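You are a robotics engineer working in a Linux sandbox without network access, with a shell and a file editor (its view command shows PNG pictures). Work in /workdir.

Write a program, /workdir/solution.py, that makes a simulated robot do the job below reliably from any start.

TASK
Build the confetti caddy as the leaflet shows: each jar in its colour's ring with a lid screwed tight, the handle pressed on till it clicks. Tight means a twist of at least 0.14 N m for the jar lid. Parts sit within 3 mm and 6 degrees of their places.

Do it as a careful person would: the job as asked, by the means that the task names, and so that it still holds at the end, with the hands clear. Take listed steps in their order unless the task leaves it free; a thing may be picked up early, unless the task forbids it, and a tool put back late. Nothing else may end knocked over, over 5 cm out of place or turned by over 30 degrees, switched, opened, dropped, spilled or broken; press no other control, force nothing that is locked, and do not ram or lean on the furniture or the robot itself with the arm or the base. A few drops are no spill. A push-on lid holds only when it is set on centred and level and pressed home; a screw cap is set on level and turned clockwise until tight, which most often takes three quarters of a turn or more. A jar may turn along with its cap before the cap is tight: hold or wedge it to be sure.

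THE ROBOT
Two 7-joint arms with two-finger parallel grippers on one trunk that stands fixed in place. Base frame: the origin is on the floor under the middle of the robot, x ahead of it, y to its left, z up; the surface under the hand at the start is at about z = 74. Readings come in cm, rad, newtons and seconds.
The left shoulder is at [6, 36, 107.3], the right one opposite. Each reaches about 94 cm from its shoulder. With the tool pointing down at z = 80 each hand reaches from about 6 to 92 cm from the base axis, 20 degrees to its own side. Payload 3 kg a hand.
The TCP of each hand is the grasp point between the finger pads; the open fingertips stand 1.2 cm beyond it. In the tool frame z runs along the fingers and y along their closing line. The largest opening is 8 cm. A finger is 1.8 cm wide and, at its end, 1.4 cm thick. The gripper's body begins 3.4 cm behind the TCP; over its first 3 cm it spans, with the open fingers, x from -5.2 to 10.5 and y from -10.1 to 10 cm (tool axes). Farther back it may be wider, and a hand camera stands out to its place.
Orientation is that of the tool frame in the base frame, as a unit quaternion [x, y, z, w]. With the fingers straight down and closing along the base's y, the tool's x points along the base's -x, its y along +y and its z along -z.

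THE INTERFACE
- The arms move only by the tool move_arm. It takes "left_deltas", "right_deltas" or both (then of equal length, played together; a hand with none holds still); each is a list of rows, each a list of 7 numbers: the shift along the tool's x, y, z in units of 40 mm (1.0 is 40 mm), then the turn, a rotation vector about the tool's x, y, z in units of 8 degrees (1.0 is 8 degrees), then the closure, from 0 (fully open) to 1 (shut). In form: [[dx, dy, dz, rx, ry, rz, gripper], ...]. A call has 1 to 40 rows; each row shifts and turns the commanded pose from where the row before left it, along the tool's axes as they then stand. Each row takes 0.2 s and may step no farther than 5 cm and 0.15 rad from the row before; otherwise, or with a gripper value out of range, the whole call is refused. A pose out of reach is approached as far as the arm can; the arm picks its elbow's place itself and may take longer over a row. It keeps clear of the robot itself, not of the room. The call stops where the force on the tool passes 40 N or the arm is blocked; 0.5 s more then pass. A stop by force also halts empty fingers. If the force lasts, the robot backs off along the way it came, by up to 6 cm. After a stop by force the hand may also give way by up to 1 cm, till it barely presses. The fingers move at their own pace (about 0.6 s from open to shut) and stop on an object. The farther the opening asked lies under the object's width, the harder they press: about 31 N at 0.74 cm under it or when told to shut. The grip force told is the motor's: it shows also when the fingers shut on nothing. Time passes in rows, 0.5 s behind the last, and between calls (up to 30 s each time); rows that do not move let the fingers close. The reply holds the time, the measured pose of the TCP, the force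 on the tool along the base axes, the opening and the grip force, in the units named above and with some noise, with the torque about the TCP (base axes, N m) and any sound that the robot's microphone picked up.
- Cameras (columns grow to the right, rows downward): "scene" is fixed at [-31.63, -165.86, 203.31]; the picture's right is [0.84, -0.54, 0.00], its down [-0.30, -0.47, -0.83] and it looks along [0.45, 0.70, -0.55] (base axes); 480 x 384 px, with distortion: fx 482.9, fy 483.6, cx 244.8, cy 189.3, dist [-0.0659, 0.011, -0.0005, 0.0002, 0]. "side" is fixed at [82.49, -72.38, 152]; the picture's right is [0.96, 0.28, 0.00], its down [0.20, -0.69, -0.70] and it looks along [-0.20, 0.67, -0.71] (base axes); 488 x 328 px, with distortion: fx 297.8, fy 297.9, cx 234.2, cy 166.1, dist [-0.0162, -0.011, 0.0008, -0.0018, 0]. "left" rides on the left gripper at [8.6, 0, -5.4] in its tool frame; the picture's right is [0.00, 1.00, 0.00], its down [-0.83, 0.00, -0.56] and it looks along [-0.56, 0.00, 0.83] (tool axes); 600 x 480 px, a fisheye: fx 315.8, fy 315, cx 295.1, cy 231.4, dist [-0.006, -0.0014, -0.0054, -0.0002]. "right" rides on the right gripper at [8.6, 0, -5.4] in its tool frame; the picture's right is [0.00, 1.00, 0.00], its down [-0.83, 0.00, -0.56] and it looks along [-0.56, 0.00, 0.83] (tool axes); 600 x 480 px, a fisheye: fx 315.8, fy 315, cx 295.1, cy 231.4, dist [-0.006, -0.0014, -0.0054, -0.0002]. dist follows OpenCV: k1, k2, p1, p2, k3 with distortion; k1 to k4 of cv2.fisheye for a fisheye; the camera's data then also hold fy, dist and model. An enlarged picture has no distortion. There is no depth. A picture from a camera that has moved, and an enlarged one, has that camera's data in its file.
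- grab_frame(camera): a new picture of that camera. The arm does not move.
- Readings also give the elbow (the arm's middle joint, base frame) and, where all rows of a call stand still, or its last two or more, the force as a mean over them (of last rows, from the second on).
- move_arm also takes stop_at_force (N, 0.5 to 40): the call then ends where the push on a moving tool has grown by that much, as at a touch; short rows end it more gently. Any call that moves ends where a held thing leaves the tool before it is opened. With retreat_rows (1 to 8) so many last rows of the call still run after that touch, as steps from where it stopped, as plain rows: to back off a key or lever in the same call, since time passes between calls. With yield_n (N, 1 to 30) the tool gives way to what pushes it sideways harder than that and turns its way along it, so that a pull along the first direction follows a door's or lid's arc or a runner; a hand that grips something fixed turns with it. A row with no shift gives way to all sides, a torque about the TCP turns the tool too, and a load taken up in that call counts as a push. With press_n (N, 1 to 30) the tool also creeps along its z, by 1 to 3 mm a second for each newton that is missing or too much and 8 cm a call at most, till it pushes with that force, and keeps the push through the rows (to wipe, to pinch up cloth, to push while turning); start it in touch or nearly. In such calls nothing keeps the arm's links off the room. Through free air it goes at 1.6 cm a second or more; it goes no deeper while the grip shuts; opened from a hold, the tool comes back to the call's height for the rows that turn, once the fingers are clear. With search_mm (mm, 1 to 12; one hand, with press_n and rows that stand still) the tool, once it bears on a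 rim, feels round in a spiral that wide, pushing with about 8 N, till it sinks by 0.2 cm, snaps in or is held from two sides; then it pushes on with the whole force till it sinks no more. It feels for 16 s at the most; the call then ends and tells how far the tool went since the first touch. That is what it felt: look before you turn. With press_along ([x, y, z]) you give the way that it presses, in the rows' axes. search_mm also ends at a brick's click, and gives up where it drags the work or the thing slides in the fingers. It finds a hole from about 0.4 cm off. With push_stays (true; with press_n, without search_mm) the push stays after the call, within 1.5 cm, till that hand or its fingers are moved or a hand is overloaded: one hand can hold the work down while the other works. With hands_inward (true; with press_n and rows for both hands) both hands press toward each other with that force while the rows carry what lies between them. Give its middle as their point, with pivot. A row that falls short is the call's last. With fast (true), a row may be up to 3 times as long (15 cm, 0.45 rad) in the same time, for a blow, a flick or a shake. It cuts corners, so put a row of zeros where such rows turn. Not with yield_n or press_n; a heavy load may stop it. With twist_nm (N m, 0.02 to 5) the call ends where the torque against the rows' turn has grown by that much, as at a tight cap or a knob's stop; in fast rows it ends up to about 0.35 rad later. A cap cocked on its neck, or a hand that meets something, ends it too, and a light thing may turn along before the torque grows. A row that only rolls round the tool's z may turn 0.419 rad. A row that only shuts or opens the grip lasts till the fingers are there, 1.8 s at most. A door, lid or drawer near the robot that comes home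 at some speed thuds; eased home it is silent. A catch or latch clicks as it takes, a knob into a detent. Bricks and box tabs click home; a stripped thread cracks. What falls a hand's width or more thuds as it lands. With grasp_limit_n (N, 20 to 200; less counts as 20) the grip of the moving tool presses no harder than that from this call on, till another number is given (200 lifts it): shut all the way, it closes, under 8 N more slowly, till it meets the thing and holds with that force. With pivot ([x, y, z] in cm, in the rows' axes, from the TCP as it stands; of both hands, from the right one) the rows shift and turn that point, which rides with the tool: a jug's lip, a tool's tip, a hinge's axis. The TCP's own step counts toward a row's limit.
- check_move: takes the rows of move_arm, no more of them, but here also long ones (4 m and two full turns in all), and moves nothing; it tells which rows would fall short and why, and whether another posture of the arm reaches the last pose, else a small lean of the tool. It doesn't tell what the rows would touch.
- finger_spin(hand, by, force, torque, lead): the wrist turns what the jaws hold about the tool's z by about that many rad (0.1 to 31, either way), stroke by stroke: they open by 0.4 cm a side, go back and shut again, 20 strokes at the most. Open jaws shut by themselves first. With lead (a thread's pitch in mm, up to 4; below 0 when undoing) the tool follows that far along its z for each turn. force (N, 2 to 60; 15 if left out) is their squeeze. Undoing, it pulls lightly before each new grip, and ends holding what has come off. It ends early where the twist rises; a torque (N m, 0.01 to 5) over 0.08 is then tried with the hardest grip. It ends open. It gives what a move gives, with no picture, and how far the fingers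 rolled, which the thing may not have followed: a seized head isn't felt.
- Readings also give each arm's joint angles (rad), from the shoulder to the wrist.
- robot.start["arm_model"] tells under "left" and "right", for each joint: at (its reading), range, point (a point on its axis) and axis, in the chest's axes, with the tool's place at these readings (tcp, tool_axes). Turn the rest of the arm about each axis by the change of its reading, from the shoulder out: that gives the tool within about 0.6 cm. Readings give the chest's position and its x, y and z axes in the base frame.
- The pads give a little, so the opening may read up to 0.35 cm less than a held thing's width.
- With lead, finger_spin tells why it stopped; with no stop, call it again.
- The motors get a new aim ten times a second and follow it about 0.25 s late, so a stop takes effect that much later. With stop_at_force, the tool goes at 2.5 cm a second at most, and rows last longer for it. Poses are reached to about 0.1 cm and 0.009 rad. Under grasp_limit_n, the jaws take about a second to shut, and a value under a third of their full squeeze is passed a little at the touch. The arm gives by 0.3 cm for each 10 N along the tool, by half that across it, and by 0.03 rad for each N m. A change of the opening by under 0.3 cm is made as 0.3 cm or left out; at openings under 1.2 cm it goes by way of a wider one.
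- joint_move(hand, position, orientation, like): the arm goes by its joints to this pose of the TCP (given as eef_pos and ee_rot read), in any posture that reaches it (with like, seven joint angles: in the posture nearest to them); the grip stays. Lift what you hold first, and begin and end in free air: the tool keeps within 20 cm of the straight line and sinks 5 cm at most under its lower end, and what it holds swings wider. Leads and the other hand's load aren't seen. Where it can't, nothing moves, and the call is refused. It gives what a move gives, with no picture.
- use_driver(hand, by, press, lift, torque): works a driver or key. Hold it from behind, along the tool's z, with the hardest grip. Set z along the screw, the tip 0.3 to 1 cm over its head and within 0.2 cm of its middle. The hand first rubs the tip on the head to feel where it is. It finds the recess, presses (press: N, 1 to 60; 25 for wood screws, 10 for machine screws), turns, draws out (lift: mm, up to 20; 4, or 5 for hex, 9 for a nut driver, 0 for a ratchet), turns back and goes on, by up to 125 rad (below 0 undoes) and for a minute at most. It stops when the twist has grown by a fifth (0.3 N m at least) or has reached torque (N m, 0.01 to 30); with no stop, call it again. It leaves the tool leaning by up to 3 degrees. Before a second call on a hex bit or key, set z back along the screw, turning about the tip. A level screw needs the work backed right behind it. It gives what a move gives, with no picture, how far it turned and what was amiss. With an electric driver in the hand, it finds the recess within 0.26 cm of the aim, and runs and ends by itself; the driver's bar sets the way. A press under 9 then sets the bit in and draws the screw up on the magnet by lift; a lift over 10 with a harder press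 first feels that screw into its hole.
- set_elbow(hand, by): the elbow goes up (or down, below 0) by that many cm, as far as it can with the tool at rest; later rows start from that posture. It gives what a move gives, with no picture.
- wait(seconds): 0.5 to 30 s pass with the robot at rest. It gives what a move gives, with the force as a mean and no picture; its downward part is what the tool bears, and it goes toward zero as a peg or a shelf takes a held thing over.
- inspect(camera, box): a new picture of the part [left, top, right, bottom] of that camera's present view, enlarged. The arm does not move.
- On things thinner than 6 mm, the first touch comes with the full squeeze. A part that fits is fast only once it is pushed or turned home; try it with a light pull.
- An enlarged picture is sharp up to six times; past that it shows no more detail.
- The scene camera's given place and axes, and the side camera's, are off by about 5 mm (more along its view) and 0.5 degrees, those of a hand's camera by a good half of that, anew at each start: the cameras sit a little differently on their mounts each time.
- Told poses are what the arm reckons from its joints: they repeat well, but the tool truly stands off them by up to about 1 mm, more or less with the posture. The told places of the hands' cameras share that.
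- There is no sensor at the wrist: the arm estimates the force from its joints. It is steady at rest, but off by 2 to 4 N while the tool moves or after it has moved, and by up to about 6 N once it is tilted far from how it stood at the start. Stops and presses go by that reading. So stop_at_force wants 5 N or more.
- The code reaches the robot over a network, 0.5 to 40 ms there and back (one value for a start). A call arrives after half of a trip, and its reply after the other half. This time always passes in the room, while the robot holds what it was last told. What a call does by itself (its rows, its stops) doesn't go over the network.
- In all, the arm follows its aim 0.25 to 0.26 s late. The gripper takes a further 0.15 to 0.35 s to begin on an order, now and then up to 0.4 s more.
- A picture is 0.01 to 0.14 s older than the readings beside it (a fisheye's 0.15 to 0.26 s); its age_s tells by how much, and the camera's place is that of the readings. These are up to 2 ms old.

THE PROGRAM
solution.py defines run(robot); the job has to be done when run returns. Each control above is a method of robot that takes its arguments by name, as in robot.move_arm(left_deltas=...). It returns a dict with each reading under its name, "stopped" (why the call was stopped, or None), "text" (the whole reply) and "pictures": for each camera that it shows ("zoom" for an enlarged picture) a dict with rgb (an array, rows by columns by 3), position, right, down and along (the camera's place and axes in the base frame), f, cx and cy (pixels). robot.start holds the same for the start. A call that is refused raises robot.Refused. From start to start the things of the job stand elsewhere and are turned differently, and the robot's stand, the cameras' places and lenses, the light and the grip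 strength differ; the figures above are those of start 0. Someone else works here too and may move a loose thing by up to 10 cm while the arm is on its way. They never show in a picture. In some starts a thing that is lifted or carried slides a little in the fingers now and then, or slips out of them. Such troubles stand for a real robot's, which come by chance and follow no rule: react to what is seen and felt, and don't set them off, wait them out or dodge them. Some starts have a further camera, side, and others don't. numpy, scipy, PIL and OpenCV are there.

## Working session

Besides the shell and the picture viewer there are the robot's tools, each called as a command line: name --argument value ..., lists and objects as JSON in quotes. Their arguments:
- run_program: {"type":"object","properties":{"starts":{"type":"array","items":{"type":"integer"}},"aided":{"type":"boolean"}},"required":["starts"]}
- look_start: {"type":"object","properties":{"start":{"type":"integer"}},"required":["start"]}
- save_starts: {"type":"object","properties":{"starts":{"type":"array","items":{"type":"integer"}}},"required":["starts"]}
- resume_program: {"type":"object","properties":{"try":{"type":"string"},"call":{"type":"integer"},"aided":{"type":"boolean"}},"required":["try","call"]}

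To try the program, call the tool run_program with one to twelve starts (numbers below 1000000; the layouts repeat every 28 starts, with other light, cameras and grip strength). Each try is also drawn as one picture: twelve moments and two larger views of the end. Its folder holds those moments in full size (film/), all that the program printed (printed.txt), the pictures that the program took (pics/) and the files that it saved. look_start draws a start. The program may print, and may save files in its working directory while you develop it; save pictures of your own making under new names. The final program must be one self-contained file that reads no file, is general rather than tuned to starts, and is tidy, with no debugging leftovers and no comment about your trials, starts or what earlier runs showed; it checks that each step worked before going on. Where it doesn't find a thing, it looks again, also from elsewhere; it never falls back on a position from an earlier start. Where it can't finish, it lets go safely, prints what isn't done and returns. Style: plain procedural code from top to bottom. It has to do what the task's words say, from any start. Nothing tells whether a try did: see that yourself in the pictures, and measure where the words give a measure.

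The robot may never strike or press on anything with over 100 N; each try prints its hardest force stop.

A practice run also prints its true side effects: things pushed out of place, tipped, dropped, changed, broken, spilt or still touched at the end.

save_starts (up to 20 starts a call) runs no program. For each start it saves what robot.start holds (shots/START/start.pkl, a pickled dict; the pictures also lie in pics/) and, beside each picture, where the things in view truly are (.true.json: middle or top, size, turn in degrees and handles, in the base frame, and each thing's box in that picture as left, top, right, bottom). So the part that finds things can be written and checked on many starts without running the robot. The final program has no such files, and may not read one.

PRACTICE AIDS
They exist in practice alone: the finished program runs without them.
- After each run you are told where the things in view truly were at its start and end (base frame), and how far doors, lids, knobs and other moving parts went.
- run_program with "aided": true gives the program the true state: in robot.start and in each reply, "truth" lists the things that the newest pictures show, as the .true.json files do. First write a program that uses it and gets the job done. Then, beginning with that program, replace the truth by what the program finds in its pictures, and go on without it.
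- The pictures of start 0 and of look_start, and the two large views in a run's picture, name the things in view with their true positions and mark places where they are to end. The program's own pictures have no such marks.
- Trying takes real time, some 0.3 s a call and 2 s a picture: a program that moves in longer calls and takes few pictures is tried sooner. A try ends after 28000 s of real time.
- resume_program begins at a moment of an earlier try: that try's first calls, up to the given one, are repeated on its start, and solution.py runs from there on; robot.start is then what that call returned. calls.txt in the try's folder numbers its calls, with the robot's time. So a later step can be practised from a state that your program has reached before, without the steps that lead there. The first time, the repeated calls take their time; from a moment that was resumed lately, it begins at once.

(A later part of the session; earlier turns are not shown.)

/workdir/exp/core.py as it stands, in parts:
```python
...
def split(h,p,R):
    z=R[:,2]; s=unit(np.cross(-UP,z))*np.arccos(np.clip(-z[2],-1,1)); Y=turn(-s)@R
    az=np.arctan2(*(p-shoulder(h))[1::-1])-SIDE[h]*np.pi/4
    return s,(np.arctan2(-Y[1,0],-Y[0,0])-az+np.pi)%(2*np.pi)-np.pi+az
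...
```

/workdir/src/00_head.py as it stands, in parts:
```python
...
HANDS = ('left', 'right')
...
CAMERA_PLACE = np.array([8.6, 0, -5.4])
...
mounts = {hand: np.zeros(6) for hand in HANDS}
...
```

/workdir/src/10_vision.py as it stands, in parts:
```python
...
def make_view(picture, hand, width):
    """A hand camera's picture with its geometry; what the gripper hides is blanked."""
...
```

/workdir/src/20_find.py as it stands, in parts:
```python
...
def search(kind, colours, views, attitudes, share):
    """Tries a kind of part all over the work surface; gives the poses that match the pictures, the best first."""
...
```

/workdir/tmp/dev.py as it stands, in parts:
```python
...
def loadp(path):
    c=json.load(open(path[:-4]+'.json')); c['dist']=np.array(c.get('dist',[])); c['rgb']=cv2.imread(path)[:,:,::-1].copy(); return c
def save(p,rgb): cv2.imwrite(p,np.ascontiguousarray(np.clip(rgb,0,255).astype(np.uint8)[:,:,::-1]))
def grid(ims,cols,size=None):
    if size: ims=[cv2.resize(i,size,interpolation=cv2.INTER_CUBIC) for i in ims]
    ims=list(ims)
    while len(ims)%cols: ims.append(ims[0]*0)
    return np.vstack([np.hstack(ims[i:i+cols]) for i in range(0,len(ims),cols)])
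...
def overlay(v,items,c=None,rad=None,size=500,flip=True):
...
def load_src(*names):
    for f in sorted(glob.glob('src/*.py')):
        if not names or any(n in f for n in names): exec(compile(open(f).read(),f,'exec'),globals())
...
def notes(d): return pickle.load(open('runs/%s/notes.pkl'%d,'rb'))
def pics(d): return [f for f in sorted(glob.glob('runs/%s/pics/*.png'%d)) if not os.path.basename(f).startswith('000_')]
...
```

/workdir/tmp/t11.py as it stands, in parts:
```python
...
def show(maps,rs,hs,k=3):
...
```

```bash
cd /workdir && cat > tmp/full.py <<'E'
import pickle,sys
N=pickle.load(open('/workdir/runs/%s/notes.pkl'%sys.argv[1],'rb'))
for n in N:
    if n['tag']=='move' and str(n['call']) in sys.argv[2:]:
        hs=list(n['ends'])
        print(n['call'],'aim',{h:n['ends'][h][0].round(1).tolist() for h in hs},[l[:330] for l in n['text'].split('\n') if not l.startswith(('time','chest','stops so','left_','right_','left joints','right joints')) or any(l.startswith(h+k) for h in hs for k in('_eef','_ee_rot','_joint','_ft','_gripper'))])
E
python tmp/full.py 030_start0 433 435 439 441; python tmp/notes.py 030_start0 405 430 way,mark,stroke; echo; python tmp/notes.py 030_start4 76 122 way,touch,search,trouble,hold | cut -c1-150; python tmp/full.py 030_start4 80 81 122; python tmp/notes.py 030_start4 445 500 way,touch,search,trouble,hold,stroke,mark | cut -c1-150; python tmp/full.py 030_start4 459 460 461 462 497 498 499
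```

```text
433 aim {'right': [77.5, 0.4, 92.0]} ['right_eef_pos: [77.56, 0.19, 91.63]', 'right_ee_rot: [0.385, 0.92, -0.029, 0.065]', 'right_ft_force: [0.3, -2.6, -0.3]', 'right_gripper_width: 3.31', 'right_joint angles: [0.698, 1.093, -0.429, 0.826, 0.255, 1.236, 1.21]']
435 aim {'right': [60.0, -3.8, 102.3]} ['right_eef_pos: [77.43, 0.23, 101.0]', 'right_ee_rot: [0.385, 0.92, -0.03, 0.065]', 'right_ft_force: [2.0, -1.5, 0.8]', 'right_gripper_width: 3.31', 'right_joint angles: [0.606, 1.164, -0.41, 0.424, 0.239, 1.545, 1.236]', 'right hand out of reach, approached as far as the arm can: row 3 (row 3: the arm is stretched; short by 1.2 cm and 0.0 rad)']
439 aim {'right': [77.4, 0.2, 106.0]} ['right_eef_pos: [77.37, 0.15, 101.62]', 'right_ee_rot: [0.385, 0.92, -0.029, 0.065]', 'right_ft_force: [1.5, -1.5, -0.3]', 'right_gripper_width: 3.31', 'right_joint angles: [0.616, 1.138, -0.415, 0.459, 0.239, 1.534, 1.23]', 'right hand out of reach, approached as far as the arm can: row 1 (row 1: the arm is stretched; short by 1.9 cm and 0.0 rad)']
441 aim {'right': [77.4, 0.2, 75.0]} ['right_eef_pos: [77.27, 0.27, 86.03]', 'right_ee_rot: [0.385, 0.92, -0.028, 0.066]', 'right_ft_force: [0.6, 0.2, 1.6]', 'right_gripper_width: 3.31', 'right_joint angles: [0.698, 1.136, -0.4, 0.887, 0.246, 1.126, 1.218]', "stopped in row 11 (right hand): the force on the tool changed by as much as was asked; the commanded pose now lies on the row's line, as far along as the tool got"]
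405 807s mark ring d[0.01 0.01 0.  ] 0.0° q0.98 seen0.62 pic150
410 819s way lid right cost 2.9 8/45>7/29 to blue lid arc 11 h0.9
425 845s mark jar d[-0.07 -0.1  -0.  ] 0.0° q0.68 seen1.00 pic157 err[ 0.07 -0.09 -0.04]
428 856s stroke stroke=2.62 drop=0.13

83 131s hold pillar d[ 0.03  0.05 -0.05] 0.3° q0.61 seen0.71 pic39 err[ 0.08  0.11 -0.14] [0.37 0.61 0.5  0.46]
85 140s hold pillar d[0. 0. 0.] 0.0° q0.76 seen0.75 pic40 err[-0.08 -0.07 -0.11] [0.76 0.82 0.81 0.81]
88 146s touch pillar 2 left 0.01
91 149s way pillar left cost 3.0 29/-30>30/164 to pillar 3 arc 3 h1.1
102 168s hold pillar d[0. 0. 0.] 0.0° q0.65 seen0.67 pic46 err[-0.08  0.08 -0.06] [0.65 0.61 0.64 0.66]
104 177s hold pillar d[ 0.06  0.05 -0.01] 0.3° q0.72 seen0.69 pic47 err[0.14 0.03 0.  ] [0.58 0.72 0.71 0.51]
107 183s touch pillar 3 left 0.08
110 185s way pillar left cost 0.3 0/-135>0/0 to pillar 4 arc 20 h1.1
121 206s hold pillar d[-0.01  0.04 -0.01] 0.5° q0.64 seen0.69 pic53 err[ 0.06  0.06 -0.11] [0.59 0.64 0.65 0.62]
122 210s trouble text=the left arm did not get to its aim
80 aim {'left': [71.0, 23.5, 78.5]} ['left_eef_pos: [71.02, 23.49, 78.51]', 'left_ee_rot: [0.947, -0.254, -0.191, -0.052]', 'left_ft_force: [0.9, 0.7, 2.6]', 'left_gripper_width: 2.75', 'left_joint angles: [0.091, 0.974, 0.185, 1.283, -0.279, 1.295, -3.307]']
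81 aim {'left': [71.0, 23.5, 78.5]} ['left_eef_pos: [71.01, 23.46, 78.54]', 'left_ee_rot: [0.947, -0.254, -0.191, -0.051]', 'left_ft_force: [0.4, 0.4, 3.7]', 'left_gripper_width: 1.5', 'left_joint angles: [0.091, 0.972, 0.187, 1.283, -0.278, 1.295, -3.307]', 'stopped in row 1 (left hand): the force on the tool passed its limit at 40 N (the readings are from after the stop); the commanded pose is now the measured one']
122 aim {'left': [74.5, 6.3, 82.4]} ['left_eef_pos: [73.18, 16.24, 84.57]', 'left_ee_rot: [0.41, 0.912, 0.0, -0.001]', 'left_ft_force: [2.2, -0.1, -1.0]', 'left_gripper_width: 0.0', 'left_joint angles: [0.417, 0.744, -0.155, 1.574, 0.141, 0.834, -0.639]', 'stopped in row 14 (left hand): the held thing left the tool; the commanded pose is now the measured one']
452 925s hold lid d[ 1.4  -0.    0.35] 21.2° q0.73 seen0.75 pic159 [0.51 0.53 0.52 0.73]
454 931s hold lid d[-0.02 -0.15 -0.94] 26.1° q0.66 seen0.91 pic160 [0.09 0.2  0.41 0.66]
455 931s mark jar d[-0.11 -0.12 -0.01] 0.0° q0.60 seen1.00 pic161 err[-0.11 -0.07 -0.07]
457 937s touch green lid left 0.19
458 942s stroke stroke=2.62 drop=0.03
462 952s trouble text=the lid of the green jar does not turn
499 1018s trouble text=the fingers missed the green jar
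459 aim {'right': [81.7, -10.6, 87.1]} ['right_eef_pos: [81.7, -10.6, 87.05]', 'right_ee_rot: [0.506, 0.862, -0.014, 0.023]', 'right_ft_force: [0.5, -1.3, 2.2]', 'right_gripper_width: 4.56', 'right_joint angles: [0.421, 1.131, -0.183, 0.81, 0.12, 1.203, 1.36]']
460 aim {'right': [81.5, -11.7, 87.0]} ['right_eef_pos: [81.53, -11.54, 86.68]', 'right_ee_rot: [-0.353, 0.935, 0.008, 0.022]', 'right_ft_force: [0.4, -1.5, 1.2]', 'right_gripper_width: 4.56', 'right_joint angles: [0.244, 1.051, 0.12, 0.967, -0.096, 1.087, -0.379]']
461 aim {'right': [81.5, -11.5, 86.7]} ['right_eef_pos: [81.51, -11.52, 86.76]', 'right_ee_rot: [-0.35, 0.936, 0.008, 0.022]', 'right_ft_force: [0.3, -0.1, 3.6]', 'right_gripper_width: 0.0', 'right_joint angles: [0.244, 1.049, 0.119, 0.969, -0.094, 1.087, -0.372]']
462 aim {'right': [81.7, -10.3, 86.8]} ['right_eef_pos: [81.73, -10.23, 86.77]', 'right_ee_rot: [0.509, 0.861, -0.01, 0.019]', 'right_ft_force: [-2.1, -1.3, 5.7]', 'right_gripper_width: 0.0', 'right_joint angles: [0.417, 1.147, -0.178, 0.785, 0.126, 1.21, 1.368]']
497 aim {'right': [82.3, -10.8, 85.8]} ['right_eef_pos: [82.25, -10.74, 85.71]', 'right_ee_rot: [-0.703, 0.708, 0.046, 0.046]', 'right_ft_force: [2.0, -2.1, 0.4]', 'right_gripper_width: 4.61', 'right_joint angles: [0.183, 1.145, 0.234, 0.834, -0.099, 1.138, -1.246]']
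498 aim {'right': [82.2, -10.7, 85.7]} ['right_eef_pos: [82.28, -10.73, 85.81]', 'right_ee_rot: [-0.703, 0.708, 0.046, 0.049]', 'right_ft_force: [0.9, -1.3, 3.4]', 'right_gripper_width: 2.78', 'right_joint angles: [0.178, 1.14, 0.237, 0.845, -0.096, 1.129, -1.25]']
499 aim {'right': [82.3, -10.7, 85.8]} ['right_eef_pos: [82.26, -10.76, 85.69]', 'right_ee_rot: [-0.703, 0.708, 0.046, 0.049]', 'right_ft_force: [0.2, -0.2, 1.3]', 'right_gripper_width: 4.58', 'right_joint angles: [0.178, 1.141, 0.237, 0.845, -0.096, 1.127, -1.25]']
```

```bash
cd /workdir && cat > tmp/show.py <<'E'
# show.py run size picture ... : pictures with the fitted model of the notes that used them
exec(open('tmp/dev.py').read()); load_src('00','10','20')
d=sys.argv[1]; size=int(sys.argv[2]); N=notes(d); mounts.update([n for n in N if n['tag']=='survey'][0]['mounts']); ims=[]
for i in map(int,sys.argv[3:]):
    v=any_view(d,i,N)
    ims.append(overlay(v,[(n['kind'],n['pose']) for n in N if n.get('picture')==i and 'kind' in n and n['tag']!='neighbour'],size=size))
save('tmp/m.png',grid(ims,min(len(ims),max(1,1400//size))))
E
cat >> tmp/dev.py <<'E'
def any_view(d,i,N,width=None):
    f=pics(d)[i-1]; pic=loadp(f); tools={}; widths=dict(left=8,right=8); import re
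    c=min([m['call'] for m in N if m.get('picture',0)>=i] or [10**9])
    for n in N:
        if n['tag']=='move' and n['call']<=c:
            tools.update(n['tools']); widths={h:float(re.search(h+'_gripper_width: (.*)',n['text'])[1]) for h in HANDS}
    hand='left' if 'left' in f else 'right' if 'right' in f else min(tools,key=lambda h:np.linalg.norm(tools[h][0]+tools[h][1]@CAMERA_PLACE-pic['position']))
    return make_view(pic,hand,width or widths[hand])
E
python tmp/notes.py 030_start4 440 452 way,refit,hold | cut -c1-150; python tmp/show.py 030_start4 450 158 159 160; python tmp/notes.py 030_start6 50 68 way,touch,search,trouble,hold,refit,mark | cut -c1-150;  python tmp/notes.py 030_start6 634 760 way,touch,search,trouble,hold,mark,survey | cut -c1-190;  python tmp/notes.py 030_start6 720 728 refit; python tmp/notes.py 030_start8 296 302 way,move,hold | cut -c1-150; python tmp/full.py 030_start8 302 363
```

```text
441 908s refit closed jar d[-0.1  -0.04  0.03] 0.4° q0.74 seen0.99 pic155 err[-0.01  0.01 -0.12]
441 908s way lid right cost 3.3 9/0>7/28 to green lid arc 11 h0.9
445 913s refit lid d[-0.02  0.04  0.04] 2.0° q0.95 seen1.00 pic157
447 915s refit lid d[-0.02  0.    0.01] 0.0° q0.91 seen1.00 pic158
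452 925s hold lid d[ 1.4  -0.    0.35] 21.2° q0.73 seen0.75 pic159 [0.51 0.53 0.52 0.73]
52 89s refit pillar d[-0.01  0.07  0.  ] 0.0° q0.77 seen1.00 pic30 err[-0.01  0.18 -0.02]
54 91s refit pillar d[-0.01  0.02 -0.  ] 0.0° q0.80 seen1.00 pic31 err[-0.03  0.2  -0.03]
59 100s hold pillar d[0.01 0.1  0.  ] 0.3° q0.51 seen0.71 pic32 err[-0.05  0.12 -0.05] [0.18 0.51 0.28 0.42]
62 114s hold pillar d[0. 0. 0.] 0.0° q0.52 seen0.76 pic33 err[-0.12 -0.04 -0.03] [0.52 0.57 0.59 0.73]
63 114s mark pin hole d[-0.06  0.03  0.  ] 0.0° q1.01 seen0.67 pic34
65 119s touch pillar 1 left -0.01
68 121s refit pillar d[ 0.12 -0.33  0.  ] 0.2° q0.12 seen1.00 pic35 err[ 0.04 -0.3  -0.02]
68 121s trouble text=the pillar did not stay where it was put
636 1436s hold pen d[-0.03  0.03  0.  ] 0.7° q0.85 seen0.75 pic212 err[-0.11  0.03  0.05] [0.78 0.85 0.85 0.62]
639 1446s hold pen d[0. 0. 0.] 0.0° q0.84 seen0.74 pic213 err[0.1  0.02 0.13] [0.84 0.89 0.9  0.67]
640 1446s mark tool hole d[0.   0.04 0.  ] 0.0° q0.82 seen1.00 pic214
642 1455s touch pen left 1.05
645 1460s search pen left 1.03
648 1465s search pen left 1.03
651 1470s search pen left 1.02
654 1475s search pen left 1.02
654 1475s trouble text=the pen did not go home
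660 1487s hold pen d[0. 0. 0.] 0.0° q0.79 seen0.75 pic215 err[0.02 0.07 0.02] [0.79 0.84 0.89 0.71]
662 1494s touch None left -0.01
688 1520s survey [69.07  0.73 76.53] plate* scoop* pink j* blue j* green * gold j* silver* white * pillar* pillar* pillar* pillar* pen handle
688 1520s way pen left cost 0.4 7/59>7/-89 to pen arc 3 h3.2
700 1549s hold pen d[0.02 0.01 0.03] 0.9° q0.86 seen0.78 pic232 err[0.01 0.12 0.01] [0.74 0.86 0.83 0.6 ]
702 1558s hold pen d[ 0.11  0.03 -0.05] 0.3° q0.91 seen0.77 pic233 err[ 0.11 -0.02  0.01] [0.71 0.91 0.65 0.57]
703 1558s mark tool hole d[ 0.02 -0.03 -0.  ] 0.0° q0.82 seen1.00 pic234
705 1568s touch pen left 0.03
708 1571s way handle right cost 10.7 21/-177>59/-105 to None arc 4 h0.1
720 1600s hold handle d[-0.02 -0.05  0.02] 0.5° q0.96 seen0.65 pic239 [0.59 0.96 0.97 0.95]
722 1606s hold handle d[-0.03 -0.1  -0.07] 2.0° q1.02 seen0.68 pic240 [0.18 1.02 1.07 1.02]
724 1610s touch None left -0.01
727 1613s trouble text=the handle did not stay where it was put
759 1656s survey [69.04  0.72 76.54] plate* scoop* pink j* blue j* green * gold j* silver* white * pillar* pillar* pillar* pillar* pen* handle
759 1656s trouble text=no part for the handle is in sight and in reach
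727 1613s refit handle d[ 0.05 -0.21 -0.  ] 0.4° q0.03 seen0.95 pic241
296 568s move {'right': [-0.01, -0.01, 0.0]} {} 
297 569s move {'right': [-0.02, -0.08, -0.41]} {} 
298 571s move {'right': [-0.01, 0.02, 0.01]} {} 
299 573s move {'right': [0.05, 0.06, 0.0]} {'press_n': 6} 
300 577s move {'right': [-0.01, -0.12, -0.44]} {'stop_at_force': 20} 
301 577s hold closed jar d[ 0.08 -0.03  0.01] 1.4° q0.45 seen0.98 pic112 err[ 0.01 -0.05 -1.23] [0.42 0.45 0.49 0.59]
302 579s move {'right': [17.44, 7.8, -3.87]} {} 
302 aim {'right': [60.0, -6.3, 101.9]} ['right_eef_pos: [77.42, 1.49, 98.07]', 'right_ee_rot: [0.921, -0.383, 0.061, 0.024]', 'right_ft_force: [1.1, 1.2, -0.4]', 'right_gripper_width: 3.62', 'right_joint angles: [0.476, 1.141, 0.127, 0.508, -0.243, 1.463, -1.803]', 'right hand out of reach, approached as far as the arm can: row 3 (row 3: the arm is stretched; short by 1.0 cm and 0.0 rad)']
363 aim {'left': [77.4, 1.4, 85.3]} ['left_eef_pos: [77.39, 1.44, 85.49]', 'left_ee_rot: [0.163, 0.985, -0.01, 0.061]', 'left_ft_force: [-0.3, 0.7, 1.4]', 'left_gripper_width: 3.29', 'left_joint angles: [0.309, 1.004, 0.229, 1.121, -0.258, 0.92, 0.239]', 'stopped in row 1 (left hand): the force on the tool passed its limit at 40 N (the readings are from after the stop); the commanded pose is now the measured one']
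```

View /workdir/tmp/m.png

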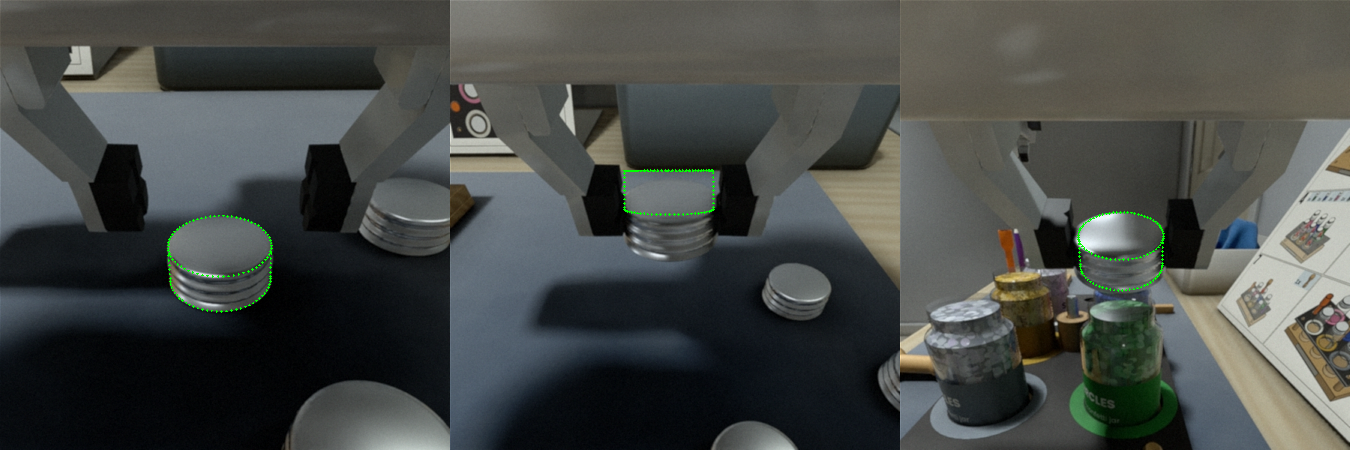

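```bash
cd /workdir && cat > tmp/slides.py <<'E'
import sys,glob,pickle,numpy as np
np.set_printoptions(precision=2,suppress=True,linewidth=200)
ang=lambda a,b: np.degrees(np.arccos(np.clip(a[:,2]@b[:,2],-1,1)))
for pre in sys.argv[1:]:
  for f in sorted(glob.glob('runs/%s_start*/notes.pkl'%pre)):
    for n in pickle.load(open(f,'rb')):
        if n['tag']!='hold': continue
        key={'closed jar':'confetti jar','jar':'confetti jar','lid':'lid','plate':'plate'}.get(n['kind'],n['kind'])
        T=[t for t in n.get('truth') or [] if key in t[0] and t[1] is not None and np.linalg.norm(np.array(t[1])-n['before'][0])<2.5]
        d=n['pose'][0]-n['before'][0]; e=np.array(T[0][1])-n['before'][0]-[0,0,.75*(key=='plate')] if T else None
        if np.linalg.norm(d)>.35 or ang(n['pose'][1],n['before'][1])>3.5 or (e is not None and np.linalg.norm(e)>.42):
            print(f[5:-10],n['call'],'pic',n['picture'],n['kind'],'found',d,'%.0f°'%ang(n['pose'][1],n['before'][1]),'true',e,T[0][3:] if T else '',np.array(n.get('all',0)))
E
python tmp/slides.py 024 025 027 030; python tmp/notes.py 030_start8 270 300 way,touch,stroke,hold | cut -c1-120; python tmp/show.py 030_start6 350 32 35 213 240 241
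```

```text
025_start0 59 pic 32 pillar found [-0.26 -0.08 -1.92] 21° true [ 0.08  0.2  -0.83] () [-0.01  0.01  0.19]
027_start7 442 pic 161 closed jar found [-0.16 -0.03 -0.41] 1° true [ 0.02  0.04 -0.31] () [0.41 0.41 0.6  0.6 ]
027_start7 450 pic 162 closed jar found [0.03 0.22 0.36] 2° true [0.03 0.06 0.12] () [0.71 0.67 0.92 0.52]
027_start7 530 pic 185 closed jar found [ 0.12 -0.03 -0.03] 1° true [-0.01 -0.02 -0.43] () [0.48 0.61 0.59 0.55]
030_start4 354 pic 134 closed jar found [ 0.38 -0.11  0.29] 3° true [ 0.33 -0.08  0.78] (1,) [0.25 0.3  0.47 0.45]
030_start4 356 pic 135 closed jar found [0. 0. 0.] 0° true [-0.04  0.04  0.58] (3,) [0.41 0.47 0.49 0.54]
030_start4 359 pic 136 closed jar found [-0.02 -0.03  0.49] 3° true [-0.05  0.06  0.5 ] (3,) [0.3  0.32 0.54 0.54]
030_start4 411 pic 148 closed jar found [0.12 0.06 0.07] 2° true [0.13 0.07 0.43] (2,) [0.26 0.47 0.45 0.45]
030_start4 452 pic 159 lid found [ 1.4  -0.    0.35] 21° true None  [0.51 0.53 0.52 0.73]
030_start4 454 pic 160 lid found [-0.02 -0.15 -0.94] 26° true None  [0.09 0.2  0.41 0.66]
030_start6 269 pic 107 jar found [ 0.43 -0.06 -0.13] 4° true [ 0.16 -0.11  0.12] (3,) [0.16 0.4  0.49 0.58]
030_start6 489 pic 170 closed jar found [ 0.1  -0.09  0.34] 1° true [-0.06  0.04 -0.  ] (1,) [0.43 0.54 0.66 0.65]
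030_start8 301 pic 112 closed jar found [ 0.08 -0.03  0.01] 1° true [0.07 0.02 1.24] (0,) [0.42 0.45 0.49 0.59]
030_start8 368 pic 141 closed jar found [0.02 0.05 0.04] 1° true [ 0.02 -0.05  0.44] (2,) [0.42 0.51 0.53 0.63]
030_start8 371 pic 142 closed jar found [0.06 0.03 0.42] 2° true [-0.01 -0.13  0.41] (2,) [0.35 0.5  0.72 0.73]
030_start8 468 pic 172 closed jar found [ 0.1  -0.24  0.5 ] 1° true [-0.06 -0.09  0.19] (1,) [0.42 0.59 0.77 0.63]
030_start8 475 pic 173 closed jar found [-0.18  0.   -0.43] 2° true [-0.22  0.06 -0.34] (2,) [0.31 0.38 0.67 0.67]
030_start8 517 pic 186 closed jar found [ 0.1  -0.06  0.34] 1° true [-0.01  0.04 -0.01] (1,) [0.45 0.62 0.78 0.61]
030_start8 524 pic 187 closed jar found [ 0.12  0.04 -0.76] 1° true [-0.15  0.18 -0.28] (2,) [0.26 0.25 0.52 0.56]
030_start8 570 pic 200 closed jar found [ 0.1  -0.09  0.34] 1° true [-0.    0.06  0.07] (1,) [0.44 0.56 0.68 0.65]
030_start8 578 pic 201 closed jar found [-0.13  0.04 -0.38] 1° true [-0.15  0.06 -0.27] (1,) [0.44 0.47 0.68 0.6 ]
030_start8 630 pic 215 closed jar found [-0.14 -0.02 -0.4 ] 2° true [-0.18  0.07 -0.28] (2,) [0.45 0.45 0.75 0.75]
030_start8 673 pic 228 closed jar found [ 0.08 -0.1   0.36] 1° true [-0.01  0.04 -0.01] (1,) [0.49 0.57 0.75 0.47]
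030_start8 680 pic 229 closed jar found [-0.12  0.02 -0.39] 1° true [-0.12  0.09 -0.33] (1,) [0.51 0.52 0.76 0.76]
280 528s hold lid d[ 0.01 -0.06  0.03] 0.3° q0.75 seen0.73 pic109 err[-0.04 -0.01  0.01] [0.71 0.75 0.7  0.74]
283 539s hold lid d[ 0.1  -0.06 -0.05] 0.6° q0.68 seen0.78 pic110 err[ 0.06  0.02 -0.03] [0.6  0.68 0.69 0.7 ]
286 544s touch pink lid left 0.02
287 547s stroke stroke=1.31 drop=0.04
291 556s stroke stroke=1.31 drop=0.1
295 566s stroke stroke=1.31 drop=0.02
299 573s stroke stroke=0.47 drop=0.0
```

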